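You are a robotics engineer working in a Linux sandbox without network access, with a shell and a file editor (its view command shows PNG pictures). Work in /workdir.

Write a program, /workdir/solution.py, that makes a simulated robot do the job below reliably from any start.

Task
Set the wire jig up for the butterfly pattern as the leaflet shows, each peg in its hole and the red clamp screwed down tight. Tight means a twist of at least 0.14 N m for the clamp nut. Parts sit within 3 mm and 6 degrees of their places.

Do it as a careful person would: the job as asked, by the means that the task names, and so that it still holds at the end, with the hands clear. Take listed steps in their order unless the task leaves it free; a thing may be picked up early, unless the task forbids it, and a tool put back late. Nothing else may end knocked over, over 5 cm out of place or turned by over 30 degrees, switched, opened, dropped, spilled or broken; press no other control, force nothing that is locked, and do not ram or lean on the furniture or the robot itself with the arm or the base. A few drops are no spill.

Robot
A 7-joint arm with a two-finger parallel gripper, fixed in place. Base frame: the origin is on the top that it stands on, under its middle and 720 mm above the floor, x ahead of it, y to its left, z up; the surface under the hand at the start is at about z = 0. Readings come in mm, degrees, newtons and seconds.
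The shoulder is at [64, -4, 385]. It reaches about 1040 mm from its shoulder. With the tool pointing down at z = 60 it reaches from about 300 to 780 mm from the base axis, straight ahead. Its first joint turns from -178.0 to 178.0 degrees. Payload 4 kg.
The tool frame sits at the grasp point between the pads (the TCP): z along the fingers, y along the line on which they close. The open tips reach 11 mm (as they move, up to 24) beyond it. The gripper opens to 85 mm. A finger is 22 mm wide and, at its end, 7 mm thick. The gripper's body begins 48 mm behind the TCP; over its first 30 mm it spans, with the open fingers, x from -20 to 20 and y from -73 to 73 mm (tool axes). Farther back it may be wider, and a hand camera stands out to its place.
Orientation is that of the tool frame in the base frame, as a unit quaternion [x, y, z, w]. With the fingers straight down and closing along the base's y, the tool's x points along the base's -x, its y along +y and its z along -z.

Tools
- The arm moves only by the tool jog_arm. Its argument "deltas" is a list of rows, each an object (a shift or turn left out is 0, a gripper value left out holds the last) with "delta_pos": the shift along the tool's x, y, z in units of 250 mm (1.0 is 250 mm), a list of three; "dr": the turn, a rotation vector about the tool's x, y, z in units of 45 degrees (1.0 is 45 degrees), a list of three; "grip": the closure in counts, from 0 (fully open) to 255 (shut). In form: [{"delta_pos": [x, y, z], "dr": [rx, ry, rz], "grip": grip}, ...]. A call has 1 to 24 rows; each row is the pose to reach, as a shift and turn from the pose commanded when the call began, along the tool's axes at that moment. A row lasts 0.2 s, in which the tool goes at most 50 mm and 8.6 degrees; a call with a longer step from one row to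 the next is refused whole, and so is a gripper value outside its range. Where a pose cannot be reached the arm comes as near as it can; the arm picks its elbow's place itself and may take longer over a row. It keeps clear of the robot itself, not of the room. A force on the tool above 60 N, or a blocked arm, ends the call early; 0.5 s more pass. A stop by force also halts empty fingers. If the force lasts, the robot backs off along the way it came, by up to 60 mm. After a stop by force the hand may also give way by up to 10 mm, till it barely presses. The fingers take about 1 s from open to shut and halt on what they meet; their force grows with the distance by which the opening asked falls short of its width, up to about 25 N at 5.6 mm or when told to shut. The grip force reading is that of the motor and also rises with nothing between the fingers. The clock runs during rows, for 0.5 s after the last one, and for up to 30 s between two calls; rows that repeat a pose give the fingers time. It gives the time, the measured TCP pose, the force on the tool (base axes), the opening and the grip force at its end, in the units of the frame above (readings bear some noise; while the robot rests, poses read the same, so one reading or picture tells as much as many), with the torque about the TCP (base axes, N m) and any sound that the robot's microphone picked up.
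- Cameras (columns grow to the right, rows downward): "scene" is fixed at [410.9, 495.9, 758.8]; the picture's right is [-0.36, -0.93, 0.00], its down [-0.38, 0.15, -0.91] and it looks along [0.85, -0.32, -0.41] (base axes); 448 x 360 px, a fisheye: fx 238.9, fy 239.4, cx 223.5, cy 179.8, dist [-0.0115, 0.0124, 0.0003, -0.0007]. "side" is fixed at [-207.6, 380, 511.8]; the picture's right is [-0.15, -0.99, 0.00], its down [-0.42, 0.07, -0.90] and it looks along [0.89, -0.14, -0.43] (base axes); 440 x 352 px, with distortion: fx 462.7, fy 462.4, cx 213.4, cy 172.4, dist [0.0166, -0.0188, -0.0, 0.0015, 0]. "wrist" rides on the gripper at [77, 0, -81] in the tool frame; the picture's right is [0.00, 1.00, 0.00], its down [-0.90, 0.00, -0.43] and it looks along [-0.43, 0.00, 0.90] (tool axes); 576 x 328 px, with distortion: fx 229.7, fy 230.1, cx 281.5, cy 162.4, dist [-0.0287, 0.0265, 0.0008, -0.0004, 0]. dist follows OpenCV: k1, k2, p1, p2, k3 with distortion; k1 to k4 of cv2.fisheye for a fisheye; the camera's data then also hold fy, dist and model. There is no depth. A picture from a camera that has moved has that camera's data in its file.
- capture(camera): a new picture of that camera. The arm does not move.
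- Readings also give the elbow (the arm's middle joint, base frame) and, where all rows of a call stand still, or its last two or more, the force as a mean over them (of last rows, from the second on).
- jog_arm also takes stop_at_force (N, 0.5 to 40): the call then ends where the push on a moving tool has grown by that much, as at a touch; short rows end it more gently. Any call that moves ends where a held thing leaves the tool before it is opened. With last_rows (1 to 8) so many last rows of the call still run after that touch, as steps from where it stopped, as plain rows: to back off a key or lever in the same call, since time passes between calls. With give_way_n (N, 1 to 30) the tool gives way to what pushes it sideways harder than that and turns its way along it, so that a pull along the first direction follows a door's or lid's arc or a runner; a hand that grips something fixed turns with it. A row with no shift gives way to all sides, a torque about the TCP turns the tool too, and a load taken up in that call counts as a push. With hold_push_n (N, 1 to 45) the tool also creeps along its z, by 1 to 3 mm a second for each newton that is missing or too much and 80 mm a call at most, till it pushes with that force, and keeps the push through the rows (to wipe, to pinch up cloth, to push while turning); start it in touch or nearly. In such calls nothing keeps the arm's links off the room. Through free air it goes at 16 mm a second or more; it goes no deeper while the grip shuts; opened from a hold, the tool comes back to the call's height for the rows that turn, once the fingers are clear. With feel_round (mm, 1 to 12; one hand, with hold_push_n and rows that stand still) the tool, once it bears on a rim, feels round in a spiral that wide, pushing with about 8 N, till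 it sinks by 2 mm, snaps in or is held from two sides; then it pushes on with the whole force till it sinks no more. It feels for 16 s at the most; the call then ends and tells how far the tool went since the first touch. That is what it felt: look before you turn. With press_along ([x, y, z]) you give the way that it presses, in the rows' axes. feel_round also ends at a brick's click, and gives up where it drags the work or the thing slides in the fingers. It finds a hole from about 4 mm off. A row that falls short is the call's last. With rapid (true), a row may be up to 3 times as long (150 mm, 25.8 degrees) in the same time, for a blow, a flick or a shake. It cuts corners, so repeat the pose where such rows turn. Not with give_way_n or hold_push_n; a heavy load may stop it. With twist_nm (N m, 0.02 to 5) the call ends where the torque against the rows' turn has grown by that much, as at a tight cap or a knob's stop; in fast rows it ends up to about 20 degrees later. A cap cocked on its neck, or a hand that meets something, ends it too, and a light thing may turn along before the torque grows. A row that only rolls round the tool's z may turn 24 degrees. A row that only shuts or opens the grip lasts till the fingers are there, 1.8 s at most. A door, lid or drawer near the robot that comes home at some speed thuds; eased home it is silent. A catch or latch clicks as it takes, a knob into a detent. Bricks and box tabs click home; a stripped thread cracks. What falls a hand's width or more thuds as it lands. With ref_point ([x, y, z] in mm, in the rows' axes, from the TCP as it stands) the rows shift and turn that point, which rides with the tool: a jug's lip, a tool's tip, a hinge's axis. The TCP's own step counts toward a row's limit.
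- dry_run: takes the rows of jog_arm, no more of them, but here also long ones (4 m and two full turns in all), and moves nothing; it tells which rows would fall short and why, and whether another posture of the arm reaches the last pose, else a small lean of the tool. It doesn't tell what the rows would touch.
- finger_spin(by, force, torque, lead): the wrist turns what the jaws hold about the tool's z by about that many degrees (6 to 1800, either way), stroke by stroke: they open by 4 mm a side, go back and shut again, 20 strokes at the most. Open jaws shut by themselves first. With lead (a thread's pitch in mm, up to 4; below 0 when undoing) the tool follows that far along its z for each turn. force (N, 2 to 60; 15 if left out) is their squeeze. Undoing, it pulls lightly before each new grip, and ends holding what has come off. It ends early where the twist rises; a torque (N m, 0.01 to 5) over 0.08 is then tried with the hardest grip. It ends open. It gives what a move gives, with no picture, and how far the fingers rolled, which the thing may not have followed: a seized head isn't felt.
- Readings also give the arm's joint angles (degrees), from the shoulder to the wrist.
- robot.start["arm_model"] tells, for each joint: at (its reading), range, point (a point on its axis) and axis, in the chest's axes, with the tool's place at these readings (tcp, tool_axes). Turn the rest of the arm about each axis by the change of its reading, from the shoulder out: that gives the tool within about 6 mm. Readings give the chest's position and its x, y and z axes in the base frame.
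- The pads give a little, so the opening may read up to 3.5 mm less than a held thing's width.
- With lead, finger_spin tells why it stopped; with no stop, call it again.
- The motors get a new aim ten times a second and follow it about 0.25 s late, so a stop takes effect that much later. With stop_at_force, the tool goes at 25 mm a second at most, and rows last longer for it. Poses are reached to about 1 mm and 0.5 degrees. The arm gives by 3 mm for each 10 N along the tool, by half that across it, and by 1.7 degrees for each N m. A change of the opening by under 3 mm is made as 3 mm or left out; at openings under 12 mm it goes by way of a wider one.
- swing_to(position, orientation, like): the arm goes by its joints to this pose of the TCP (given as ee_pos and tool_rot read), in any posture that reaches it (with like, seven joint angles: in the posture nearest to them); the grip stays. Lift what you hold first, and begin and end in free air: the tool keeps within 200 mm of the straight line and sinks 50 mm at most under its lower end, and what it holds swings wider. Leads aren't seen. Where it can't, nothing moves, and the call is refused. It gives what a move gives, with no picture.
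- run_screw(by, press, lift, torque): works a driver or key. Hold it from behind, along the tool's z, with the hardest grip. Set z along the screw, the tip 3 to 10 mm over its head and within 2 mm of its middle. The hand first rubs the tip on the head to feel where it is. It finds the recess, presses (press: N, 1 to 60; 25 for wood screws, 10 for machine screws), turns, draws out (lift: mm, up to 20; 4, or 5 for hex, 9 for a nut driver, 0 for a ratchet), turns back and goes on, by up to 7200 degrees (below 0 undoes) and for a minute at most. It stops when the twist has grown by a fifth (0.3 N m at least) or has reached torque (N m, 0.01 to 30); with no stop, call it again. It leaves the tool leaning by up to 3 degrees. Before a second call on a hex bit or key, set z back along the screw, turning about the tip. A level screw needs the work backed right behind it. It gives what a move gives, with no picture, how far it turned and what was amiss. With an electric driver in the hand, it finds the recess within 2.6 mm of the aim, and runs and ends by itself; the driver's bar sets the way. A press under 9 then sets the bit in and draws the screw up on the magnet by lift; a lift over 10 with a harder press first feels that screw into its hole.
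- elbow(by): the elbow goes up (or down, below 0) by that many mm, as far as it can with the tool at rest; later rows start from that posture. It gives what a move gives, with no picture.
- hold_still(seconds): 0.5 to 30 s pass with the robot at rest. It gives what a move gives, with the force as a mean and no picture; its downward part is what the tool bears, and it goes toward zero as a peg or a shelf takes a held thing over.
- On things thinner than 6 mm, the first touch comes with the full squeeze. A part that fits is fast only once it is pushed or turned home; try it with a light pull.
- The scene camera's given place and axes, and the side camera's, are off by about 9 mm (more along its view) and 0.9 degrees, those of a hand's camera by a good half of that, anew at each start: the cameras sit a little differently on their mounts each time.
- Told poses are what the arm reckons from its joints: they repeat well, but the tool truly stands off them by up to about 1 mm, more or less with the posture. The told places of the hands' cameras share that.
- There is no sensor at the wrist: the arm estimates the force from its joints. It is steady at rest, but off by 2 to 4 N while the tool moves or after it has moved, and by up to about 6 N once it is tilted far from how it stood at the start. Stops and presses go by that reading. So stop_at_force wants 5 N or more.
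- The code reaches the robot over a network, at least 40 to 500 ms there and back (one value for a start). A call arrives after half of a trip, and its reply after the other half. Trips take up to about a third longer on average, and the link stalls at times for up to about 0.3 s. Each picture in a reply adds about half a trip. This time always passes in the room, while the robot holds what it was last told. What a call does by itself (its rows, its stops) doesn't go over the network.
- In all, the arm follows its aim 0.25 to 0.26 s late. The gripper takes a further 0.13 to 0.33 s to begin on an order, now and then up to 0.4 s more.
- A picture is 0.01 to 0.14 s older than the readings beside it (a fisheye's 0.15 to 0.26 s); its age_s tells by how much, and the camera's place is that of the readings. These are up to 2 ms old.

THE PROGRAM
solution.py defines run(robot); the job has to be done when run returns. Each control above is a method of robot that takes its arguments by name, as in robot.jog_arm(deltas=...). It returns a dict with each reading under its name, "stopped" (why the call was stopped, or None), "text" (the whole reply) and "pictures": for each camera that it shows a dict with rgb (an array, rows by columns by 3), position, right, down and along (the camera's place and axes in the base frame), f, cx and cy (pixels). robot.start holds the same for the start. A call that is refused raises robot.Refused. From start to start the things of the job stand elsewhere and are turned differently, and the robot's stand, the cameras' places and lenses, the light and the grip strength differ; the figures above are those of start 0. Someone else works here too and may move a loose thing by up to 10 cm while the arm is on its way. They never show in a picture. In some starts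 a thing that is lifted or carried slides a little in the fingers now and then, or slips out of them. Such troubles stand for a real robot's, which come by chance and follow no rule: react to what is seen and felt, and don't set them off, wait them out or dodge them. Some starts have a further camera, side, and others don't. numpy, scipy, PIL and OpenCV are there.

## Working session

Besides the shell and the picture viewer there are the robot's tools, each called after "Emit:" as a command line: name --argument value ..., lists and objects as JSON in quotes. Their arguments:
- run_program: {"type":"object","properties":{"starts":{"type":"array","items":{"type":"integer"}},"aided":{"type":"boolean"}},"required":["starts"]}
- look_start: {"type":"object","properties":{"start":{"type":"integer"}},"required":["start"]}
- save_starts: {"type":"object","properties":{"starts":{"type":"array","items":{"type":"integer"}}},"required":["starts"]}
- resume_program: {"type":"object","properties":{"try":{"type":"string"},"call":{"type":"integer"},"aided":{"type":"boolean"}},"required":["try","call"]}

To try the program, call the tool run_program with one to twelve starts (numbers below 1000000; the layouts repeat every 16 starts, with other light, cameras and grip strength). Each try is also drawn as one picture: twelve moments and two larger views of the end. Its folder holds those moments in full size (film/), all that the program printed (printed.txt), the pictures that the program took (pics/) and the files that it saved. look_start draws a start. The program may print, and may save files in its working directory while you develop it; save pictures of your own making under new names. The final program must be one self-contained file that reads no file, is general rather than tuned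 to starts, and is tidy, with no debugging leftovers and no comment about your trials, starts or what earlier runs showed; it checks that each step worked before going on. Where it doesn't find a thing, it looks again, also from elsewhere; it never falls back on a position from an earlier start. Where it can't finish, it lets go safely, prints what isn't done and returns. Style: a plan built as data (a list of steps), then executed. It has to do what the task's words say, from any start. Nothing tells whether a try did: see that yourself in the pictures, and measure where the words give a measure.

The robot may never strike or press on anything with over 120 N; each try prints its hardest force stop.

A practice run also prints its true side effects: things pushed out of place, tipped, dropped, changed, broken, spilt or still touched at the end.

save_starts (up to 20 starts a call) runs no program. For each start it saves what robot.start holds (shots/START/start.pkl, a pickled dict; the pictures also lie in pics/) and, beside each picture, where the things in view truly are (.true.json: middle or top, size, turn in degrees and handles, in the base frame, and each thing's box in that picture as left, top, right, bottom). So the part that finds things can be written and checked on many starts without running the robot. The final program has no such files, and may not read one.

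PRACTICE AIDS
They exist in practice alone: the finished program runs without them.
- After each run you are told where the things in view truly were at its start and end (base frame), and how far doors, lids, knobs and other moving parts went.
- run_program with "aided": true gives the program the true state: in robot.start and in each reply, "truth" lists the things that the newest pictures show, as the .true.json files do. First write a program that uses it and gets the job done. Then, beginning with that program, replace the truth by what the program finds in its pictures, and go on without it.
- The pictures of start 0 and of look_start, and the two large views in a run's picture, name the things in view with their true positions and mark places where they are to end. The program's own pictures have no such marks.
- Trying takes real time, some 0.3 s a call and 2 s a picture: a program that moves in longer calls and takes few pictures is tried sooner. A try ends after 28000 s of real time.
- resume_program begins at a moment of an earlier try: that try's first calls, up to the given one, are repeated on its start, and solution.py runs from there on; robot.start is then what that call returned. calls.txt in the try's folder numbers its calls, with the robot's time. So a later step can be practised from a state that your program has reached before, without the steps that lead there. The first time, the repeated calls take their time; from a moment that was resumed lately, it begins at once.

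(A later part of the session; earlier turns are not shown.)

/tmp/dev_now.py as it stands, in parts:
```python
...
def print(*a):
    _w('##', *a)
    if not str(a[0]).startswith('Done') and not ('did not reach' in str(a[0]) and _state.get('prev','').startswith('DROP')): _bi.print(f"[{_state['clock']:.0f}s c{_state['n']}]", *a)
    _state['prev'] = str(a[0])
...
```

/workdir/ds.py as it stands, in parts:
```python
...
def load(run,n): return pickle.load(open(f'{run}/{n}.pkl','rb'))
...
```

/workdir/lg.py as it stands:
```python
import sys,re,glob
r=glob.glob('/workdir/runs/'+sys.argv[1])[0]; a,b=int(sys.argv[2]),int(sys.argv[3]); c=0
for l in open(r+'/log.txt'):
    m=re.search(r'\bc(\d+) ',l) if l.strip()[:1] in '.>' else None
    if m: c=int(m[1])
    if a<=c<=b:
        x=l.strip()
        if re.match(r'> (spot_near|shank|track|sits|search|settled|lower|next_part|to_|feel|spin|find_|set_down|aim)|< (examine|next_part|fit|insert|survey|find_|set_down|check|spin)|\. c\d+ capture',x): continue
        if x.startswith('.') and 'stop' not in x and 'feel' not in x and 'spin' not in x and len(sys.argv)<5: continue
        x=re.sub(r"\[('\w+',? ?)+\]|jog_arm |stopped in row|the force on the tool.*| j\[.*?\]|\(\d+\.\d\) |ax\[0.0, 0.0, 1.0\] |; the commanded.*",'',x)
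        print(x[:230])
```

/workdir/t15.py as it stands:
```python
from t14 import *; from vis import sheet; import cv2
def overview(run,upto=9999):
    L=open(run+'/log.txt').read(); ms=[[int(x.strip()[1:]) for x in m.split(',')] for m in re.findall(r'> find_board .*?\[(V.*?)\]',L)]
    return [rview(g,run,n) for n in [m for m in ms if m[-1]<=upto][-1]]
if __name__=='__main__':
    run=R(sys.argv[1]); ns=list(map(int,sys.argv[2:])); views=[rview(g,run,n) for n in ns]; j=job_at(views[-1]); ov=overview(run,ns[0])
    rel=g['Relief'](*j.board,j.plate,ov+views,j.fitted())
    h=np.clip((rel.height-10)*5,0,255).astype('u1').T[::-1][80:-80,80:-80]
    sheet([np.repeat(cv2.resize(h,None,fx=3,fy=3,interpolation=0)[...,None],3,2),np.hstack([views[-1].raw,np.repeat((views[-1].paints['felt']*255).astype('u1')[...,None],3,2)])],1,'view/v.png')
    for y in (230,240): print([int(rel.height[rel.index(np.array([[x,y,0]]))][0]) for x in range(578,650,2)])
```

Emit:
run_program --starts '[21,25,27,28,29]' --aided true

```text
start 21: the program ran to its end; ended at 1710 s after 995 calls; force stops 0; side effects: none; picture: runs/024_start21/film.png
truly, at the start (base frame, mm): large peg middle [705.0, 190.0, 42.0], turned -180.0 degrees; large peg middle [305.0, 190.0, 42.0], turned -180.0 degrees; medium peg middle [763.0, 190.0, 42.0], turned -180.0 degrees; medium peg middle [363.0, 190.0, 42.0], turned -180.0 degrees; medium peg middle [705.0, 248.0, 42.0], turned -180.0 degrees; medium peg middle [305.0, 248.0, 42.0], turned -180.0 degrees; small peg middle [763.0, 248.0, 42.0], turned 180.0 degrees; small peg middle [363.0, 248.0, 42.0], turned 180.0 degrees; small peg middle [705.0, 306.0, 42.0], turned 180.0 degrees; small peg middle [305.0, 306.0, 42.0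], turned 180.0 degrees; small peg middle [763.0, 306.0, 42.0], turned 180.0 degrees; small peg middle [363.0, 306.0, 42.0], turned 180.0 degrees; wire clamp middle [734.0, 118.0, 34.0], turned 180.0 degrees; clamp nut middle [334.0, 118.0, 34.0], turned 180.0 degrees; wire jig leaflet middle [569.0, -61.0, 133.0], turned 180.0 degrees; wire jig plate middle [534.0, 223.0, 43.0], turned 180.0 degrees
truly, at the end (base frame, mm): large peg middle [594.0, 179.0, 44.0], turned -179.0 degrees; large peg middle [474.0, 179.0, 44.0], turned 33.0 degrees; medium peg middle [574.0, 259.0, 44.0], turned -169.0 degrees; medium peg middle [534.0, 199.0, 44.0], turned 98.0 degrees; medium peg middle [534.0, 239.0, 44.0], turned -54.0 degrees; medium peg middle [494.0, 259.0, 44.0], turned 165.0 degrees; small peg middle [614.0, 219.0, 44.0], turned -32.0 degrees; small peg middle [514.0, 159.0, 44.0], turned 150.0 degrees; small peg middle [574.0, 219.0, 44.0], turned 179.0 degrees; small peg middle [494.0, 219.0, 44.0], turned -87.0 degrees; small peg middle [454.0, 219.0, 44.0], turned -97.0 degrees; small peg middle [554.0, 159.0, 44.0], turned -144.0 degrees; wire clamp middle [682.0, 116.0, 33.0], turned -180.0 degrees; clamp nut middle [334.0, 118.0, 34.0], turned -180.0 degrees; wire jig leaflet middle [569.0, -61.0, 133.0], turned 180.0 degrees; wire jig plate middle [534.0, 223.0, 43.0], turned -180.0 degrees
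[139s c76] DROP large peg at [-114.  -25.]
[172s c94] Laying the large peg on the felt for a better grip.
[288s c159] DROP medium peg at [171.  40.]
[333s c190] Laying the medium peg on the felt for a better grip.
[413s c239] DROP medium peg at [-17. -11.]
[517s c304] DROP small peg at [78. 10.]
[557s c328] Laying the small peg on the felt for a better grip.
[657s c381] DROP small peg at [227.  96.]
[721s c420] DROP small peg at [ 20. -50.]
[752s c440] Laying the small peg on the felt for a better grip.
[870s c513] DROP small peg at [-229.   96.]
[1058s c625] DROP clamp at [-0. 81.]
[1131s c675] Laying the clamp on the felt for a better grip.
[1171s c696] Laying the clamp on the felt for a better grip.
[1209s c717] Laying the clamp on the felt for a better grip.
[1246s c738] Laying the clamp on the felt for a better grip.
[1283s c759] Laying the clamp on the felt for a better grip.
[1321s c780] Laying the clamp on the felt for a better grip.
[1357s c801] Laying the clamp on the felt for a better grip.
[1394s c822] Laying the clamp on the felt for a better grip.
[1430s c843] Laying the clamp on the felt for a better grip.
[1467s c864] Laying the clamp on the felt for a better grip.
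[1506s c885] Laying the clamp on the felt for a better grip.
[1546s c906] Laying the clamp on the felt for a better grip.
[1585s c927] Laying the clamp on the felt for a better grip.
[1624s c948] Laying the clamp on the felt for a better grip.
[1663s c969] Laying the clamp on the felt for a better grip.
[1701s c990] Laying the clamp on the felt for a better grip.
[1709s c994] STUCK the clamp could not be fitted
[1709s c994] Stopping: the clamp could not be fitted
[1710s c995] Not done: fit the clamp at (0, 81); fit the clamp nut at (0, 81); tighten the clamp nut at (0, 81)
felt 2

start 25: the program ran to its end; ended at 1635 s after 852 calls; force stops 0; side effects: none; picture: runs/024_start25/film.png
truly, at the start (base frame, mm): large peg middle [705.0, 140.0, 42.0], turned -180.0 degrees; large peg middle [305.0, 140.0, 42.0], turned -180.0 degrees; medium peg middle [763.0, 140.0, 42.0], turned -180.0 degrees; medium peg middle [363.0, 140.0, 42.0], turned -180.0 degrees; medium peg middle [705.0, 198.0, 42.0], turned -180.0 degrees; medium peg middle [305.0, 198.0, 42.0], turned -180.0 degrees; small peg middle [763.0, 198.0, 42.0], turned 180.0 degrees; small peg middle [363.0, 198.0, 42.0], turned 180.0 degrees; small peg middle [705.0, 256.0, 42.0], turned 180.0 degrees; small peg middle [305.0, 256.0, 42.0], turned 180.0 degrees; small peg middle [763.0, 256.0, 42.0], turned 180.0 degrees; small peg middle [363.0, 256.0, 42.0], turned 180.0 degrees; wire clamp middle [734.0, 68.0, 34.0], turned 180.0 degrees; clamp nut middle [334.0, 68.0, 34.0], turned 180.0 degrees; wire jig plate middle [534.0, 173.0, 43.0], turned 180.0 degrees; wire jig project board middle [534.0, 153.0, 19.0], turned 180.0 degrees
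truly, at the end (base frame, mm): large peg middle [594.0, 129.0, 44.0], turned 80.0 degrees; large peg middle [474.0, 129.0, 44.0], turned 165.0 degrees; medium peg middle [574.0, 209.0, 44.0], turned 170.0 degrees; medium peg middle [534.0, 149.0, 44.0], turned 168.0 degrees; medium peg middle [534.0, 189.0, 44.0], turned -177.0 degrees; medium peg middle [494.0, 209.0, 44.0], turned 11.0 degrees; small peg middle [614.0, 169.0, 44.0], turned -180.0 degrees; small peg middle [514.0, 109.0, 44.0], turned 165.0 degrees; small peg middle [554.0, 109.0, 44.0], turned 39.0 degrees; small peg middle [454.0, 169.0, 44.0], turned 165.0 degrees; small peg middle [574.0, 169.0, 44.0], turned -180.0 degrees; small peg middle [494.0, 169.0, 44.0], turned 150.0 degrees; wire clamp middle [770.0, 64.0, 36.0], turned -180.0 degrees; clamp nut middle [334.0, 68.0, 34.0], turned -180.0 degrees; wire jig plate middle [534.0, 173.0, 43.0], turned 180.0 degrees; wire jig project board middle [534.0, 153.0, 19.0], turned -180.0 degrees
[126s c58] DROP large peg at [115. -25.]
[176s c81] Laying the large peg on the felt for a better grip.
[247s c113] Laying the large peg on the felt for a better grip.
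[434s c215] STOP stopped in row 4: the held thing left the tool; the commanded pose is now the me
[437s c217] DROP medium peg at [-124.  -16.]
[506s c257] DROP medium peg at [-37.  51.]
[654s c341] DROP small peg at [75.  3.]
[696s c366] Laying the small peg on the felt for a better grip.
[906s c481] DROP clamp at [ 0. 81.]
[992s c531] Laying the clamp on the felt for a better grip.
[1038s c553] Laying the clamp on the felt for a better grip.
[1081s c574] Laying the clamp on the felt for a better grip.
[1123s c595] Laying the clamp on the felt for a better grip.
[1164s c616] Laying the clamp on the felt for a better grip.
[1206s c637] Laying the clamp on the felt for a better grip.
[1248s c658] Laying the clamp on the felt for a better grip.
[1290s c679] Laying the clamp on the felt for a better grip.
[1330s c700] Laying the clamp on the felt for a better grip.
[1373s c721] Laying the clamp on the felt for a better grip.
[1415s c742] Laying the clamp on the felt for a better grip.
[1457s c763] Laying the clamp on the felt for a better grip.
[1498s c784] Laying the clamp on the felt for a better grip.
[1540s c805] Laying the clamp on the felt for a better grip.
[1582s c826] Laying the clamp on the felt for a better grip.
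[1625s c847] Laying the clamp on the felt for a better grip.
[1633s c851] STUCK the clamp could not be fitted
[1633s c851] Stopping: the clamp could not be fitted
[1634s c852] Not done: fit the clamp at (0, 81); fit the clamp nut at (0, 81); tighten the clamp nut at (0, 81)
felt 0

start 27: the program ran to its end; ended at 1479 s after 687 calls; force stops 0; side effects: none; picture: runs/024_start27/film.png
truly, at the start (base frame, mm): large peg middle [705.0, 140.0, 42.0], turned -180.0 degrees; large peg middle [305.0, 140.0, 42.0], turned -180.0 degrees; medium peg middle [763.0, 140.0, 42.0], turned -180.0 degrees; medium peg middle [363.0, 140.0, 42.0], turned -180.0 degrees; medium peg middle [705.0, 198.0, 42.0], turned -180.0 degrees; medium peg middle [305.0, 198.0, 42.0], turned -180.0 degrees; small peg middle [763.0, 198.0, 42.0], turned 180.0 degrees; small peg middle [363.0, 198.0, 42.0], turned 180.0 degrees; small peg middle [705.0, 256.0, 42.0], turned 180.0 degrees; small peg middle [305.0, 256.0, 42.0], turned 180.0 degrees; small peg middle [763.0, 256.0, 42.0], turned 180.0 degrees; small peg middle [363.0, 256.0, 42.0], turned 180.0 degrees; wire clamp middle [734.0, 68.0, 34.0], turned 180.0 degrees; clamp nut middle [334.0, 68.0, 34.0], turned 180.0 degrees; wire jig plate middle [534.0, 173.0, 43.0], turned 180.0 degrees; wire jig project board middle [534.0, 153.0, 19.0], turned 180.0 degrees
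truly, at the end (base frame, mm): large peg middle [594.0, 129.0, 44.0], turned 98.0 degrees; large peg middle [474.0, 129.0, 44.0], turned 165.0 degrees; medium peg middle [574.0, 209.0, 44.0], turned -180.0 degrees; medium peg middle [534.0, 189.0, 44.0], turned 165.0 degrees; medium peg middle [494.0, 209.0, 44.0], turned -146.0 degrees; medium peg middle [534.0, 149.0, 44.0], turned 47.0 degrees; small peg middle [574.0, 169.0, 44.0], turned -180.0 degrees; small peg middle [514.0, 109.0, 44.0], turned 165.0 degrees; small peg middle [554.0, 110.0, 44.0], turned 175.0 degrees; small peg middle [454.0, 169.0, 44.0], turned 165.0 degrees; small peg middle [614.0, 169.0, 44.0], turned 138.0 degrees; small peg middle [494.0, 169.0, 44.0], turned 26.0 degrees; wire clamp middle [535.0, 241.0, 45.0], turned -180.0 degrees; clamp nut middle [534.0, 240.0, 56.0], turned 89.0 degrees; wire jig plate middle [534.0, 173.0, 43.0], turned 180.0 degrees; wire jig project board middle [534.0, 153.0, 19.0], turned -180.0 degrees
[120s c56] DROP large peg at [ 60. -30.]
[304s c156] DROP medium peg at [-0. 30.]
[371s c196] DROP medium peg at [-227.   42.]
[510s c271] Laying the medium peg on the felt for a better grip.
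[600s c319] DROP small peg at [210.  86.]
[628s c335] The small peg did not come up in the hand.
[668s c358] Laying the small peg on the felt for a better grip.
[864s c460] STOP stopped in row 4: the held thing left the tool; the commanded pose is now the me
[867s c462] DROP small peg at [-106.   55.]
[903s c482] Laying the small peg on the felt for a better grip.
[1099s c589] DROP clamp nut at [ 3. 83.]
[1133s c608] Laying the clamp nut on the felt for a better grip.
[1479s c687] The butterfly pattern is set up and the clamp is tight.
felt 1

start 28: the program ran to its end; ended at 1542 s after 767 calls; force stops 0; side effects: none; picture: runs/024_start28/film.png
truly, at the start (base frame, mm): large peg middle [705.0, 140.0, 42.0], turned -180.0 degrees; large peg middle [305.0, 140.0, 42.0], turned -180.0 degrees; medium peg middle [763.0, 140.0, 42.0], turned -180.0 degrees; medium peg middle [363.0, 140.0, 42.0], turned -180.0 degrees; medium peg middle [705.0, 198.0, 42.0], turned -180.0 degrees; medium peg middle [305.0, 198.0, 42.0], turned -180.0 degrees; small peg middle [763.0, 198.0, 42.0], turned 180.0 degrees; small peg middle [363.0, 198.0, 42.0], turned 180.0 degrees; small peg middle [705.0, 256.0, 42.0], turned 180.0 degrees; small peg middle [305.0, 256.0, 42.0], turned 180.0 degrees; small peg middle [763.0, 256.0, 42.0], turned 180.0 degrees; small peg middle [363.0, 256.0, 42.0], turned 180.0 degrees; wire clamp middle [734.0, 68.0, 34.0], turned 180.0 degrees; clamp nut middle [334.0, 68.0, 34.0], turned 180.0 degrees; wire jig plate middle [534.0, 173.0, 43.0], turned 180.0 degrees; wire jig project board middle [534.0, 153.0, 19.0], turned 180.0 degrees
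truly, at the end (base frame, mm): large peg middle [594.0, 129.0, 44.0], turned 63.0 degrees; large peg middle [474.0, 129.0, 44.0], turned 78.0 degrees; medium peg middle [574.0, 209.0, 44.0], turned -179.0 degrees; medium peg middle [534.0, 149.0, 44.0], turned 69.0 degrees; medium peg middle [534.0, 189.0, 44.0], turned -180.0 degrees; medium peg middle [494.0, 209.0, 44.0], turned 165.0 degrees; small peg middle [574.0, 169.0, 44.0], turned -75.0 degrees; small peg middle [514.0, 109.0, 44.0], turned 48.0 degrees; small peg middle [554.0, 109.0, 44.0], turned -72.0 degrees; small peg middle [454.0, 169.0, 44.0], turned -30.0 degrees; small peg middle [614.0, 169.0, 44.0], turned -178.0 degrees; small peg middle [494.0, 169.0, 44.0], turned 59.0 degrees; wire clamp middle [534.0, 240.0, 45.0], turned -180.0 degrees; clamp nut middle [534.0, 240.0, 56.0], turned 179.0 degrees; wire jig plate middle [534.0, 173.0, 43.0], turned -180.0 degrees; wire jig project board middle [534.0, 153.0, 19.0], turned -180.0 degrees
[106s c54] DROP large peg at [171. -20.]
[141s c74] Laying the large peg on the felt for a better grip.
[226s c123] DROP large peg at [-75. -28.]
[262s c141] Laying the large peg on the felt for a better grip.
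[314s c164] Laying the large peg on the felt for a better grip.
[366s c187] Laying the large peg on the felt for a better grip.
[420s c212] Laying the large peg on the felt for a better grip.
[570s c300] DROP medium peg at [ 2. -9.]
[713s c383] DROP small peg at [227.  38.]
[788s c428] DROP small peg at [171.  96.]
[821s c449] Laying the small peg on the felt for a better grip.
[917s c500] DROP small peg at [-169.   41.]
[1020s c562] DROP small peg at [-87.  38.]
[1102s c612] DROP small peg at [-78.  11.]
[1134s c631] Laying the small peg on the felt for a better grip.
[1542s c767] The butterfly pattern is set up and the clamp is tight.
felt 1

start 29: the program ran to its end; ended at 1858 s after 928 calls; force stops 0; side effects: none; picture: runs/024_start29/film.png
truly, at the start (base frame, mm): large peg middle [705.0, 140.0, 42.0], turned -180.0 degrees; large peg middle [305.0, 140.0, 42.0], turned -180.0 degrees; medium peg middle [763.0, 140.0, 42.0], turned -180.0 degrees; medium peg middle [363.0, 140.0, 42.0], turned -180.0 degrees; medium peg middle [705.0, 198.0, 42.0], turned -180.0 degrees; medium peg middle [305.0, 198.0, 42.0], turned -180.0 degrees; small peg middle [763.0, 198.0, 42.0], turned 180.0 degrees; small peg middle [363.0, 198.0, 42.0], turned 180.0 degrees; small peg middle [705.0, 256.0, 42.0], turned 180.0 degrees; small peg middle [305.0, 256.0, 42.0], turned 180.0 degrees; small peg middle [763.0, 256.0, 42.0], turned 180.0 degrees; small peg middle [363.0, 256.0, 42.0], turned 180.0 degrees; wire clamp middle [734.0, 68.0, 34.0], turned 180.0 degrees; clamp nut middle [334.0, 68.0, 34.0], turned 180.0 degrees; wire jig plate middle [534.0, 173.0, 43.0], turned 180.0 degrees; wire jig project board middle [534.0, 153.0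, 19.0], turned 180.0 degrees
truly, at the end (base frame, mm): large peg middle [595.0, 129.0, 44.0], turned 79.0 degrees; large peg middle [474.0, 129.0, 44.0], turned -21.0 degrees; medium peg middle [575.0, 209.0, 44.0], turned -39.0 degrees; medium peg middle [534.0, 149.0, 44.0], turned 164.0 degrees; medium peg middle [535.0, 189.0, 44.0], turned -131.0 degrees; medium peg middle [494.0, 209.0, 44.0], turned 87.0 degrees; small peg middle [575.0, 169.0, 44.0], turned -180.0 degrees; small peg middle [515.0, 109.0, 44.0], turned 49.0 degrees; small peg middle [554.0, 109.0, 44.0], turned -48.0 degrees; small peg middle [455.0, 169.0, 44.0], turned -45.0 degrees; small peg middle [615.0, 169.0, 44.0], turned 141.0 degrees; small peg middle [495.0, 169.0, 44.0], turned -160.0 degrees; wire clamp middle [534.0, 241.0, 45.0], turned 180.0 degrees; clamp nut middle [534.0, 240.0, 56.0], turned 118.0 degrees; wire jig plate middle [534.0, 173.0, 43.0], turned -180.0 degrees; wire jig project board middle [534.0, 153.0, 19.0], turned 180.0 degrees
[111s c55] DROP large peg at [171. -17.]
[148s c76] Laying the large peg on the felt for a better grip.
[253s c127] DROP large peg at [-57. -29.]
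[310s c157] Laying the large peg on the felt for a better grip.
[364s c185] Laying the large peg on the felt for a better grip.
[458s c236] DROP medium peg at [228. -17.]
[567s c291] DROP medium peg at [133.  38.]
[602s c312] Laying the medium peg on the felt for a better grip.
[707s c374] DROP medium peg at [-151.   44.]
[902s c480] DROP small peg at [210.  89.]
[934s c499] Laying the small peg on the felt for a better grip.
[1056s c566] DROP small peg at [169.  98.]
[1141s c614] DROP small peg at [-170.   39.]
[1245s c674] DROP small peg at [-172.   97.]
[1337s c730] DROP small peg at [-229.   97.]
[1387s c762] Laying the small peg on the felt for a better grip.
[1550s c856] DROP clamp nut at [-11.  70.]
[1858s c928] The butterfly pattern is set up and the clamp is tight.
felt 4
```

```bash
cd /workdir; python3 t16.py '024_start21' '024_start25' 2>&1 | grep -A7 "DROP clamp" | cut -c1-200; python3 lg.py 024_start21 625 720 | grep -E "settled|search|best_way|by_way|into_the|lower" | cut -c1-230
```

```text
    DROP clamp at [-0. 81.]
  c668 clamp [20, 76, 49] ax[0.9, 0.4, 0.0] s0.41 err [4, 4, -7] tilt 43 | h-30 l0 sp35.2061683408275 o49.2061683408275 x0 c39 | s0.32 -0.56 10.0 39.5 T
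  c690 clamp [148, -95, 33] ax[0.0, -1.0, 0.0] s0.81 err [0, 2, 0] tilt 90 | h10 l0 sp18.034082343642826 o32.03408234364282 x0 c30 | s0.89 -0.03 10.0 39.6 T
  c711 clamp [148, -95, 33] ax[0.0, -1.0, 0.0] s0.80 err [-1, 1, 0] tilt 90 | h10 l0 sp17.884781498617468 o31.884781498617468 x0 c30 | s0.86 -0.23 10.0 39.7 T
  c732 clamp [148, -94, 33] ax[0.0, -1.0, 0.0] s0.79 err [-1, 1, 0] tilt 90 | h10 l0 sp18.183190058134738 o32.18319005813474 x0 c30 | s0.87 -0.52 10.0 39.4 T
  c753 clamp [148, -95, 33] ax[0.0, -1.0, 0.0] s0.79 err [0, 2, 0] tilt 90 | h10 l0 sp17.735289121950764 o31.735289121950764 x0 c30 | s0.87 -0.24 10.0 39.3 T
  c774 clamp [149, -95, 33] ax[0.0, -1.0, 0.0] s0.80 err [0, 2, 0] tilt 90 | h10 l0 sp17.585606814585972 o31.585606814585972 x0 c30 | s0.88 -0.54 10.0 39.3 T
  c795 clamp [148, -94, 33] ax[0.0, -1.0, 0.0] s0.79 err [0, 2, 0] tilt 90 | h10 l0 sp18.034082343642826 o32.03408234364282 x0 c30 | s0.89 -0.43 10.0 39.4 T
--
    DROP clamp at [ 0. 81.]
  c525 clamp [-15, 68, 54] ax[0.9, -0.2, -0.4] s0.68 err [0, 0, 1] tilt 61 | h60 l0 sp28.825808580883947 o42.825808580883944 x0 c35 | s0.63 -1.05 10.0 32.3 T
  c547 clamp [242, -99, 33] ax[0.0, -1.0, 0.0] s0.77 err [-1, -1, 0] tilt 90 | h0 l5 sp10.157025806330248 o24.157025806330246 x-0 c34 | s0.86 -0.40 10.0 31.9 T
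  c568 clamp [237, -95, 36] ax[0.0, -1.0, 0.0] s0.69 err [0, 0, 0] tilt 90 | h10 l0 sp18.034082343642826 o32.03408234364282 x0 c31 | s0.80 -0.09 10.0 31.3 T
  c589 clamp [238, -96, 36] ax[-0.0, -1.0, 0.0] s0.68 err [-1, 0, 0] tilt 90 | h10 l0 sp18.183190058134738 o32.18319005813474 x0 c31 | s0.79 -0.29 10.0 32.0 T
  c610 clamp [237, -95, 36] ax[0.0, -1.0, 0.0] s0.69 err [0, -1, 0] tilt 90 | h10 l0 sp17.735289121950764 o31.735289121950764 x0 c31 | s0.80 -0.10 10.0 31.4 T
  c631 clamp [237, -95, 33] ax[0.0, -1.0, 0.0] s0.64 err [0, 0, -3] tilt 90 | h10 l0 sp17.585606814585972 o31.585606814585972 x0 c31 | s0.79 0.49 10.0 31.9 T
  c652 clamp [237, -95, 33] ax[0.0, -1.0, 0.0] s0.76 err [0, 0, 0] tilt 90 | h10 l0 sp18.183190058134738 o32.18319005813474 x0 c31 | s0.83 -0.59 10.0 31.7 T
< search [<clamp [553.5, 286.2, 48.9] ax[0.9, 0.43, 0.0] s0.39>]
< search [<clamp nut [333.6, 119.9, 33.9] s0.72>, <clamp [544.4, 284.1, 48.9] ax[0.88, 0.48, 0.0] s0.33>]
< search [<clamp [553.7, 286.4, 48.9] ax[0.9, 0.44, 0.0] s0.41>]
< settled <clamp [553.6, 286.4, 48.9] ax[0.9, 0.44, 0.0] s0.41>
> best_way t1117 c668  <clamp [553.6, 286.4, 48.9] ax[0.9, 0.44, 0.0] s0.41> P[533.5, 291.5, 44.9]h-0.1
> by_way_of_felt t1117 c668  <clamp [553.6, 286.4, 48.9] ax[0.9, 0.44, 0.0] s0.41> P[533.5, 291.5, 44.9]h-0.1 500
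< by_way_of_felt None
> into_the_open t1117 c668  <clamp [553.6, 286.4, 48.9] ax[0.9, 0.44, 0.0] s0.41> 750
< into_the_open W(G(P[553.6, 286.4, 64.5]h-30.0 lean0 span35.2061683408275 open49.2061683408275 held[0.0, 0.0, 15.6] c39) put P[680.3, 115.0, 55.5]h0.0 c291 False)
< best_way W(G(P[553.6, 286.4, 64.5]h-30.0 lean0 span35.2061683408275 open49.2061683408275 held[0.0, 0.0, 15.6] c39) put P[680.3, 115.0, 55.5]h0.0 c291 False)
< lower -0.56
< lower 47.23
< search [<clamp [681.0, 115.7, 32.9] ax[0.0, -1.0, 0.0] s0.81>]
< settled <clamp [681.0, 115.7, 32.9] ax[0.0, -1.0, 0.0] s0.81>
> best_way t1155 c690  <clamp [681.0, 115.7, 32.9] ax[0.0, -1.0, 0.0] s0.81> P[534.1, 292.2, 44.9]h-0.2
> by_way_of_felt t1155 c690  <clamp [681.0, 115.7, 32.9] ax[0.0, -1.0, 0.0] s0.81> P[534.1, 292.2, 44.9]h-0.2 500
< by_way_of_felt W(G(P[681.0, 113.7, 46.6]h90.2 lean0 span48 open62 held[2.0, -0.0, 13.7] c53) put P[766.9, 117.2, 53.6]h-45.0 c423 False)
> into_the_open t1155 c690  <clamp [681.0, 115.7, 32.9] ax[0.0, -1.0, 0.0] s0.81> 422.83
< into_the_open W(G(P[681.0, 115.7, 49.7]h10.0 lean0 span18.034082343642826 open32.03408234364282 held[0.0, 0.0, 16.9] c30) put P[682.3, 116.0, 56.7]h0.0 c282 False)
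< best_way W(G(P[681.0, 115.7, 49.7]h10.0 lean0 span18.034082343642826 open32.03408234364282 held[0.0, 0.0, 16.9] c30) put P[682.3, 116.0, 56.7]h0.0 c282 False)
< lower -0.03
< lower 50.23
< search [<clamp [682.3, 116.3, 32.9] ax[0.01, -1.0, 0.0] s0.80>, <clamp [699.8, 116.6, 32.9] ax[0.01, -1.0, 0.0] s0.32>]
< settled <clamp [682.3, 116.3, 32.9] ax[0.01, -1.0, 0.0] s0.80>
> best_way t1193 c711  <clamp [682.3, 116.3, 32.9] ax[0.01, -1.0, 0.0] s0.80> P[534.2, 292.0, 44.9]h-0.3
> by_way_of_felt t1193 c711  <clamp [682.3, 116.3, 32.9] ax[0.01, -1.0, 0.0] s0.80> P[534.2, 292.0, 44.9]h-0.3 500
< by_way_of_felt W(G(P[682.3, 114.3, 46.6]h90.4 lean0 span48 open62 held[2.0, 0.0, 13.7] c53) put P[766.9, 117.2, 53.6]h-45.0 c423 False)
> into_the_open t1193 c711  <clamp [682.3, 116.3, 32.9] ax[0.01, -1.0, 0.0] s0.80> 422.85
< into_the_open W(G(P[682.3, 116.3, 49.7]h10.0 lean0 span17.884781498617468 open31.884781498617468 held[0.0, 0.0, 16.9] c30) put P[682.3, 116.0, 56.7]h0.0 c282 False)
< best_way W(G(P[682.3, 116.3, 49.7]h10.0 lean0 span17.884781498617468 open31.884781498617468 held[0.0, 0.0, 16.9] c30) put P[682.3, 116.0, 56.7]h0.0 c282 False)
< lower -0.23
< lower 49.63
```

```bash
cd /workdir && python3 - <<'EOF'
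from PIL import Image
import glob,pickle
W=Image.new('RGB',(1152,656))
for i,(r,n) in enumerate([('024_start21',668),('024_start21',712),('024_start25',524),('024_start25',570)]):
    vs=sorted(int(f[-7:-4]) for f in glob.glob(f'runs/{r}/v*.pkl')); n=min(vs,key=lambda v:abs(v-n))
    d=pickle.load(open(f'runs/{r}/v{n:03d}.pkl','rb'))
    print(r,n,[t for t in d['truth'] if t['name']=='wire clamp'])
    W.paste(Image.fromarray(d['pictures']['wrist']['rgb']),((i//2)*576,(i%2)*328))
W.save('/tmp/a.png')
EOF
```

```text
024_start21 668 [{'name': 'wire clamp', 'centre': [550.0, 282.0, 56.0], 'size': [48.0, 18.0, 10.0], 'yaw': 114.0, 'tilt': 43, 'foot_top_z': [40.0, 71.0]}]
024_start21 711 [{'name': 'wire clamp', 'centre': [683.0, 115.0, 33.0], 'size': [48.0, 18.0, 10.0], 'yaw': -179.0, 'tilt': 90, 'foot_top_z': [24.0, 42.0]}]
024_start25 525 [{'name': 'wire clamp', 'centre': [519.0, 227.0, 53.0], 'size': [48.0, 18.0, 10.0], 'yaw': -106.0, 'tilt': 61, 'foot_top_z': [39.0, 68.0]}]
024_start25 570 [{'name': 'wire clamp', 'centre': [770.0, 64.0, 36.0], 'size': [48.0, 18.0, 10.0], 'yaw': 180.0, 'tilt': 90, 'foot_top_z': [24.0, 47.0]}]
```

View /tmp/a.png

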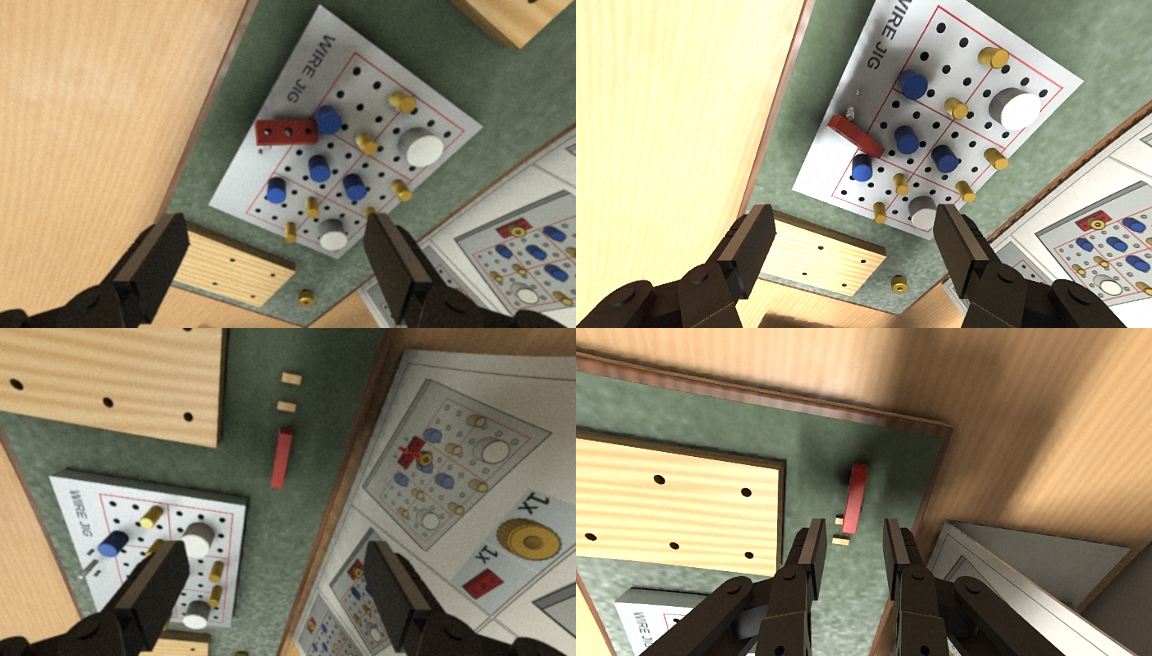

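```bash
cd /workdir && python3 t16.py '024_start28' '024_start25' '024_start29' '024_start27' 2>&1 | grep -v "clamp \[23" | cut -c1-170; python3 lg.py 024_start28 141 240 | grep -E "settled|< best_way|< by_way|< into_the|lower|> by_way" | cut -c1-200; cat t20.py
```

```text
runs/024_start28
    DROP large peg at [171. -20.]
  c68 large p [131, 5, 39] ax[0.9, 0.5, 0.0] s0.59 err [1, 0, 1] tilt 90 | h30 l0 sp28 o42 x0 c26 | s0.67 -0.22 27.3 35.9 T
  c89 large p [51, -110, 39] ax[1.0, 0.0, 0.0] s0.74 err [1, 0, 1] tilt 90 | h0 l-30 sp28 o42 x-4 c24 | -0.03 27.7 35.7 T
    DROP large peg at [-75. -28.]
  c136 large p [-47, -65, 51] ax[0.0, -0.0, -1.0] s0.56 err [1, 0, 1] tilt 180 | h0 l-45 sp28 o42 x4 c33 | -0.47 27.7 36.0 T
  c159 large p [-46, -65, 51] ax[0.0, -0.0, -1.0] s0.56 err [1, 0, 1] tilt 180 | h0 l-45 sp28 o42 x4 c33 | -0.27 27.7 35.8 T
  c182 large p [-44, -64, 51] ax[0.0, -0.0, -1.0] s0.58 err [1, 0, 1] tilt 180 | h15 l-45 sp28 o42 x4 c32 | 0.13 27.7 35.8 T
  c206 large p [257, -113, 39] ax[0.9, -0.5, 0.0] s0.80 err [1, -1, 1] tilt 90 | h-30 l5 sp28 o42 x-0 c9 | s0.78 -0.35 27.7 35.6 T
  c234 large p [131, -103, 39] ax[-0.0, 1.0, -0.0] s0.74 err [1, 0, 1] tilt 90 | h-90 l45 sp28 o42 x1 c47 | 0.13 27.7 35.6 T
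    DROP medium peg at [ 2. -9.]
  c314 medium  [1, -11, 50] ax[1.0, 0.1, 0.0] s0.72 err [0, 0, 1] tilt 90 | h4 l-30 sp18 o32 x-2 c31 | -0.39 17.9 36.2 T
    DROP small peg at [227.  38.]
  c396 small p [216, 62, 45] ax[-0.5, 0.9, -0.0] s0.62 err [0, -1, 1] tilt 90 | h-60 l40 sp12 o26 x-2 c63 | -0.48 12.1 35.5 T
    DROP small peg at [171.  96.]
  c441 small p [155, 134, 31] ax[0.6, -0.8, 0.0] s0.62 err [0, 0, 1] tilt 90 | h124 l5 sp12 o26 x-6 c21 | s0.65 -0.39 12.1 35.6 T
  c466 small p [255, -110, 31] ax[-0.7, 0.7, -0.0] s0.65 err [1, 0, 1] tilt 90 | h-44 l50 sp12 o26 x-4 c62 | -0.58 12.1 35.8 T
    DROP small peg at [-169.   41.]
  c515 small p [-158, 56, 45] ax[0.6, 0.8, 0.0] s0.58 err [1, 0, 1] tilt 90 | h54 l-45 sp12 o21 x3 c75 | -0.27 12.1 35.7 T
    DROP small peg at [-87.  38.]
  c577 small p [-92, 65, 47] ax[-0.2, 1.0, -0.0] s0.56 err [1, 0, 1] tilt 90 | h104 l-60 sp12 o26 x6 c69 | -0.45 12.1 36.2 T
    DROP small peg at [-78.  11.]
  c625 small p [-63, 20, 47] ax[0.8, 0.5, 0.0] s0.63 err [1, 0, 1] tilt 90 | h33 l0 sp12 o26 x8 c11 | s0.69 -0.52 11.7 35.9 T
  c650 small p [132, -103, 31] ax[0.0, 1.0, -0.0] s0.57 err [1, 0, 1] tilt 90 | h-91 l50 sp12 o26 x-4 c70 | -0.58 12.1 35.2 T
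runs/024_start25
    DROP large peg at [115. -25.]
  c72 large p [125, 21, 34] ax[0.0, -0.0, -1.0] s0.64 err [0, -1, 0] tilt 180 | h165 l-40 sp28 o42 x3 c53 | -0.04 27.5 31.5 T
  c105 large p [256, -74, 38] ax[0.5, -0.9, 0.0] s0.74 err [-1, -1, 0] tilt 90 | h-60 l10 sp28 o42 x0 c19 | s0.73 0.13 27.5 31.8 T
  c132 large p [53, -106, 38] ax[0.7, 0.7, 0.0] s0.63 err [0, 0, 0] tilt 90 | h44 l-30 sp28 o42 x-4 c36 | 0.26 27.5 31.8 T
    DROP medium peg at [-124.  -16.]
    DROP medium peg at [-37.  51.]
  c271 medium  [-48, 79, 49] ax[-0.1, 1.0, -0.0] s0.71 err [0, 0, 0] tilt 90 | h95 l-60 sp18 o32 x4 c59 | -0.49 18.0 31.9 T
    DROP small peg at [75.  3.]
  c358 small p [49, 39, 46] ax[-0.8, -0.5, -0.0] s0.40 err [-1, -1, 0] tilt 90 | h121 l0 sp32 o46 x-2 c56 | s0.37 -0.16 32.0 32.1 T
  c384 small p [131, -104, 30] ax[-0.0, 1.0, -0.0] s0.55 err [-1, -1, 0] tilt 90 | h-87 l50 sp12 o26 x-4 c69 | -0.58 12.1 32.3 T
    DROP clamp at [ 0. 81.]
  c525 clamp [-15, 68, 54] ax[0.9, -0.2, -0.4] s0.68 err [0, 0, 1] tilt 61 | h60 l0 sp28.825808580883947 o42.825808580883944 x0 c35 | s0.63 -1.05 10.0 32.3 T
  c547 clamp [242, -99, 33] ax[0.0, -1.0, 0.0] s0.77 err [-1, -1, 0] tilt 90 | h0 l5 sp10.157025806330248 o24.157025806330246 x-0 c34 | s0.86 -0.40 10.0 31.9 T
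    STUCK the clamp could not be fitted
runs/024_start29
    DROP large peg at [171. -17.]
  c70 large p [123, -37, 39] ax[1.0, -0.1, 0.0] s0.67 err [-1, 1, 1] tilt 90 | h-4 l0 sp28 o42 x0 c2 | s0.75 -0.07 27.7 27.6 T
  c92 large p [50, -110, 39] ax[1.0, -0.0, 0.0] s0.75 err [0, 0, 1] tilt 90 | h-1 l-30 sp28 o42 x-4 c24 | -0.19 27.7 28.0 T
    DROP large peg at [-57. -29.]
  c152 large p [4, -13, 51] ax[0.0, -0.0, -1.0] s0.43 err [0, 0, 1] tilt 180 | h15 l-35 sp28 o42 x3 c28 | -0.07 28.1 27.6 T
  c176 large p [248, -115, 39] ax[0.5, -0.9, 0.0] s0.80 err [0, 0, 1] tilt 90 | h119 l-5 sp28 o42 x0 c21 | s0.71 -0.71 27.7 27.9 T
  c202 large p [129, -103, 39] ax[-0.7, 0.7, -0.0] s0.72 err [0, 0, 1] tilt 90 | h-45 l35 sp28 o42 x3 c34 | 0.37 27.7 27.6 T
    DROP medium peg at [228. -17.]
  c249 medium  [239, -15, 48] ax[-0.8, 0.6, -0.0] s0.73 err [0, 0, 1] tilt 90 | h-34 l30 sp18 o32 x2 c36 | 0.85 17.9 27.8 T
    DROP medium peg at [133.  38.]
  c305 medium  [124, 56, 34] ax[-0.4, 0.9, -0.0] s0.69 err [0, 1, 1] tilt 90 | h-63 l5 sp18 o23 x-2 c92 | s0.69 1.18 17.6 27.7 T
  c326 medium  [254, -113, 34] ax[-0.7, 0.7, -0.0] s0.77 err [-1, 1, 1] tilt 90 | h-46 l50 sp18 o32 x-3 c50 | -0.95 17.9 27.7 T
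    DROP medium peg at [-151.   44.]
  c435 medium  [-128, 253, 10] ax[-1.0, -0.3, -0.0] s0.60 err [0, 1, 1] tilt 90 | h-163 l-30 sp18 o32 x-2 c59 | -0.45 17.9 27.4 T
    DROP small peg at [210.  89.]
  c492 small p [197, 104, 45] ax[-0.7, 0.7, -0.0] s0.61 err [0, 1, 1] tilt 90 | h-48 l5 sp12 o26 x-10 c31 | s0.60 -0.25 12.1 27.8 T
  c513 small p [252, -117, 31] ax[-0.7, 0.7, -0.0] s0.70 err [0, 0, 1] tilt 90 | h-46 l50 sp12 o26 x-4 c63 | -0.64 12.1 27.4 T
    DROP small peg at [169.  98.]
  c582 small p [186, 82, 45] ax[-0.3, -0.9, -0.0] s0.61 err [0, 0, 1] tilt 90 | h70 l50 sp12 o26 x-4 c63 | 0.46 12.1 28.3 T
    DROP small peg at [-170.   39.]
  c626 small p [-157, 30, 45] ax[0.8, -0.6, 0.0] s0.60 err [0, 1, 1] tilt 90 | h-40 l-45 sp12 o26 x3 c80 | 0.07 12.1 27.3 T
    DROP small peg at [-172.   97.]
  c691 small p [-166, 137, 31] ax[-0.8, 0.6, -0.0] s0.59 err [0, 1, 1] tilt 90 | h141 l-60 sp12 o21 x4 c90 | -0.41 12.1 28.1 T
    DROP small peg at [-229.   97.]
  c756 small p [-227, 164, 10] ax[0.1, 0.9, -0.5] s0.62 err [0, 1, -1] tilt 126 | h81 l-10 sp12 o26 x-6 c14 | s0.66 -0.56 12.1 27.6 T
  c783 small p [129, -103, 31] ax[-0.0, 1.0, -0.0] s0.56 err [-1, 0, 1] tilt 90 | h-88 l50 sp12 o26 x-4 c69 | -0.44 12.1 27.7 T
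    DROP clamp nut at [-11.  70.]
  c871 clamp n [-16, 54, 47] ax[0.0, 0.0, 1.0] s0.68 err [0, 0, 1] tilt 0 | h135 l0 sp22 o27 x10 c100 | s0.65 0.13 21.4 27.5 T
runs/024_start27
    DROP large peg at [ 60. -30.]
  c85 large p [46, -89, 38] ax[-0.0, 1.0, -0.0] s0.70 err [0, 2, 0] tilt 90 | h90 l-30 sp28 o42 x-4 c42 | 0.69 27.5 26.8 T
    DROP medium peg at [-0. 30.]
    DROP medium peg at [-227.   42.]
  c210 medium  [-210, 47, 47] ax[1.0, 0.3, 0.0] s0.67 err [0, 1, 0] tilt 90 | h18 l-30 sp18 o32 x-2 c32 | 0.13 18.0 26.9 T
  c265 medium  [201, 172, 6] ax[-0.3, -0.9, -0.0] s0.69 err [-1, 1, -3] tilt 90 | h70 l10 sp18 o32 x-1 c26 | s0.62 -0.01 18.0 27.0 T
  c287 medium  [256, -111, 33] ax[-0.7, 0.7, -0.0] s0.80 err [0, 1, 0] tilt 90 | h-44 l50 sp18 o32 x-3 c49 | 0.13 18.0 26.9 T
    DROP small peg at [210.  86.]
  c332 small p [187, 76, 41] ax[-0.9, -0.5, 0.2] s0.55 err [-1, 0, -4] tilt 90 | h29 l25 sp12 o17 x0 c220 | s0.71 12.68 18.0 0.1 F
  c350 small p [189, 78, 44] ax[-0.9, -0.5, -0.0] s0.55 err [0, 1, 0] tilt 90 | h118 l0 sp32 o46 x0 c55 | s0.71 -0.83 31.9 26.3 T
  c377 small p [129, -103, 30] ax[-0.0, 1.0, -0.0] s0.58 err [0, 1, 0] tilt 90 | h-90 l50 sp12 o26 x-4 c69 | 0.55 11.9 27.2 T
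    DROP small peg at [-106.   55.]
  c476 small p [-112, 74, 30] ax[1.0, -0.0, 0.0] s0.55 err [0, 1, 0] tilt 90 | h-1 l0 sp12 o26 x2 c6 | s0.42 -0.29 11.9 27.0 T
  c500 small p [132, -97, 30] ax[0.0, 1.0, -0.0] s0.57 err [0, 1, 0] tilt 90 | h-91 l50 sp12 o26 x-4 c70 | 0.05 11.9 26.7 T
    DROP clamp nut at [ 3. 83.]
  c602 clamp n [-28, 59, 51] ax[0.9, 0.4, 0.0] s0.59 err [0, 1, 0] tilt 90 | h26 l0 sp22 o36 x8 c7 | s0.65 0.11 21.5 26.9 T
  c624 clamp n [150, -97, 35] ax[0.7, 0.7, 0.0] s0.61 err [1, 1, 0] tilt 90 | h46 l30 sp22 o36 x1 c28 | -0.31 21.5 27.0 T
< lower 66.57
< settled <large peg [489.1, 94.1, 50.6] ax[0.0, -0.0, -1.0] s0.56>
> by_way_of_felt t297 c159  <large peg [489.1, 94.1, 50.6] ax[0.0, -0.0, -1.0] s0.56> P[474.9, 128.9, 50.6]h0.2 500
< by_way_of_felt None
< into_the_open W(G(P[500.6, 94.1, 67.4]h0.0 lean-45 span28 open42 held[3.7, 0.0, 20.0] c33) put P[775.5, 56.2, 53.1]h-30.0 c302 False)
< best_way W(G(P[500.6, 94.1, 67.4]h0.0 lean-45 span28 open42 held[3.7, 0.0, 20.0] c33) put P[775.5, 56.2, 53.1]h-30.0 c302 False)
< lower -0.27
< lower 66.67
< settled <large peg [490.4, 94.8, 50.6] ax[0.0, -0.0, -1.0] s0.58>
> by_way_of_felt t349 c182  <large peg [490.4, 94.8, 50.6] ax[0.0, -0.0, -1.0] s0.58> P[474.8, 128.8, 50.6]h0.2 500
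< by_way_of_felt None
< into_the_open W(G(P[501.5, 97.8, 67.4]h15.0 lean-45 span28 open42 held[3.7, -0.0, 20.0] c32) put P[775.5, 56.2, 53.1]h-30.0 c301 False)
< best_way W(G(P[501.5, 97.8, 67.4]h15.0 lean-45 span28 open42 held[3.7, -0.0, 20.0] c32) put P[775.5, 56.2, 53.1]h-30.0 c301 False)
< lower 0.13
< lower 49.77
< settled <large peg [791.4, 46.3, 38.6] ax[0.87, -0.5, 0.0] s0.80>
> by_way_of_felt t404 c206  <large peg [791.4, 46.3, 38.6] ax[0.87, -0.5, 0.0] s0.80> P[474.8, 128.8, 50.6]h0.2 500
< by_way_of_felt W(G(P[790.1, 47.0, 54.9]h-29.7 lean5 span28 open42 held[-0.0, 0.0, 16.3] c9) put P[666.0, 56.0, 61.9]h90.0 c123 False)
< best_way W(G(P[790.1, 47.0, 54.9]h-29.7 lean5 span28 open42 held[-0.0, 0.0, 16.3] c9) put P[666.0, 56.0, 61.9]h90.0 c123 False)
< lower -0.35
< lower 54.47
< settled <large peg [666.0, 56.5, 38.6] ax[-0.01, 1.0, -0.0] s0.74>
< best_way W(G(P[666.0, 70.0, 50.2]h-89.7 lean45 span28 open42 held[1.4, 0.0, 17.7] c47) put P[485.4, 131.4, 64.1]h15.2 c61 True)
< lower 0.13
# planner coverage on made-up strays
from t15 import *; import time
Pose,Find,UP,AHEAD,turn=g['Pose'],g['Find'],g['UP'],g['AHEAD'],g['turn']
def setup(tag):
    run=R(tag); ov=overview(run,40); v=rview(g,run,sorted(int(f[-7:-4]) for f in glob.glob(run+'/v*.pkl'))[16]); j=job_at(v); j.overview=ov
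    st=int(run.split('start')[1])
    class Rb: start=pickle.load(open(f'shots/{st}/start.pkl','rb'))
    j.arm=g['Arm'](Rb); j.racks=[]
    for o in ov:
        for t in o.truth:
            if t['name'] in K or t['name']=='wire clamp':
                k=K.get(t['name'],K['clamp']); p=np.array(t['centre'])+[0,0,k.shank/2]
                if all(np.linalg.norm(p-f.pose.p)>5 for f in j.racks): j.racks.append(Find(k,Pose(p,np.eye(3)),1))
    return j
def make(j,rng,where):
    i=int(rng.integers(0,14)); step=g['PLAN'][i]; k=step.kind; j.done=g['PLAN'][:i]; left=[]
    for kk in g['KINDS']:
        same=sorted([f for f in j.racks if f.kind==kk],key=lambda f:j.plate.local(f.pose.p)[0]); left+=same[:j.wanted(kk)-(kk==k)]
    j.loose=left
    for _ in range(200):
        r=rng.random(); lying=r<(0.85 if k.shank else 0.2); side=rng.choice([-1,1])
        h=rng.uniform(0,360) if rng.random()<0.6 else rng.choice([0,180])+rng.normal()*3
        Rr=turn(h*UP)@turn((90 if lying else 180*bool(k.shank))*AHEAD); ext=k.hull@Rr.T
        if where=='wall':
            y=rng.uniform(-40,95); a,b=sorted([side*100.3,side*149.7]); x=a-ext[:,0].min() if rng.random()<0.5 else b-ext[:,0].max(); z=-16
        elif where=='channel': x,y,z=side*rng.uniform(100,150),rng.uniform(-60,125),-16
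        elif where=='rack': x,y,z=side*rng.uniform(155,245),rng.uniform(-40,118),-2
        elif where=='plate': x,y,z=rng.uniform(-95,95),rng.uniform(-65,93),0
        elif where=='felt': x,y,z=rng.uniform(-280,280),rng.uniform(-140,130),-16
        elif where=='table': x,y,z=rng.uniform(-280,330),rng.uniform(165,260),-40
        f=Find(k,Pose(j.plate.place([x,y,z]),Rr),1); f.pose=f.pose.raised(f.drop)
        pts=j.plate.local(f.pose.place(np.concatenate([k.hull*s for s in (1,.7,.3)]+[k.hull*[1,1,0]])))
        if z==-16 and (np.any((abs(pts[:,0])<100)&(abs(pts[:,1]-14)<84)) or np.any((abs(abs(pts[:,0])-200)<50)&(abs(pts[:,1]-39)<84))): continue
        if any(g['apart'](j.plate.place(pts),o.pose.p).min()<o.kind.length/2 for o in left+j.fitted()) or g['apart'](pts[:,:2],(0,81)).min()<12: continue
        return f,step
    return make(j,rng,where)
def wrist(arm,pose):
    reach=pose.p-arm.wrist*pose.R[:,2]-arm.shoulder; span=np.linalg.norm(reach)
    corner=np.arccos(np.clip((arm.forearm**2+span**2-arm.upper_arm**2)/(2*arm.forearm*span),-1,1))
    w=g['hand_axes'](g['heading'](reach),90+np.degrees(np.arcsin(reach[2]/span)-corner)).T@pose.R
    return g['heading'](-w[:,2]),g['heading']([w[2,0],-w[2,1]]),np.degrees(np.arccos(w[2,2])),span
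def paths(j,f,w,step):
    arm=j.arm; arm.reading={**arm.reading,'joint angles':[0]*7}
    def lookpose(p,tw):
        for le in (-5,-15,5,15,30,-30):
            Rr=g['hand_axes'](arm.bearing(p)+tw,le); q=Pose(p-Rr@[0,0,100],Rr)
            if not arm.strain(q): return q
        return lookpose(p,0) if tw else q
    st=[lookpose(f.pose.p,0),w.grasp.hand.raised(45),w.put.raised(45),lookpose(w.put.p,60 if w.direct else -75)]; out=''
    for n,(a,b) in enumerate(zip(st,st[1:])):
        x=np.array([wrist(arm,p) for p in [a]+arm.path(a,b,10)]); x[:,:2]=np.unwrap(x[:,:2],period=360,axis=0)
        if abs(x[:,0]).max()>150 or abs(x[:,1]).max()>165 or x[:,2].min()<6 or x[:,2].max()>112 or x[:,3].max()>max(728,x[0,3],x[-1,3]) or x[:,3].min()<260: out+=f" PATH{n} sw{abs(x[:,0]).max():.0f} ro{abs(x[:,1]).max():.0f} b{x[:,2].min():.0f} sp{x[:,3].max():.0f}"
    return out
if __name__=='__main__':
    j=setup(sys.argv[1]); rng=np.random.default_rng(int(sys.argv[4]) if len(sys.argv)>4 else 0)
    for where in sys.argv[2].split(','):
        for _ in range(int(sys.argv[3])):
            f,step=make(j,rng,where); t=time.time(); w=j.planner(f).best_way(f,j.seat(step)); t=time.time()-t
            s=f"{where} {f.kind.name[:7]} {j.plate.local(f.pose.p)[:2].round().astype(int).tolist()} ax{(f.pose.R[:,2].round(1)+0).tolist()} {t:.0f}s "
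            if w: gr=w.grasp; s+=f"{'D' if w.direct else 'felt' if gr.square else 'ANY'} c{w.cost:.0f} g{gr.cost:.0f} l{gr.lean} sp{gr.span:.0f}+{gr.opening-gr.span:.0f} x{gr.held.p[0]:.0f} st{j.arm.strain(gr.hand):.0f}"+('' if w.direct else f" pl{np.degrees(np.arcsin(w.put.R[2,0])):.0f} to{j.plate.local(w.put.place(gr.held.p))[:2].round().astype(int).tolist()}")
            s+=paths(j,f,w,step) if w else 'NONE'
            if not w or 'PATH' in s or 'ANY' in s or w.grasp.cost>110 or w.cost>250 or t>15: print(s,flush=True)
```

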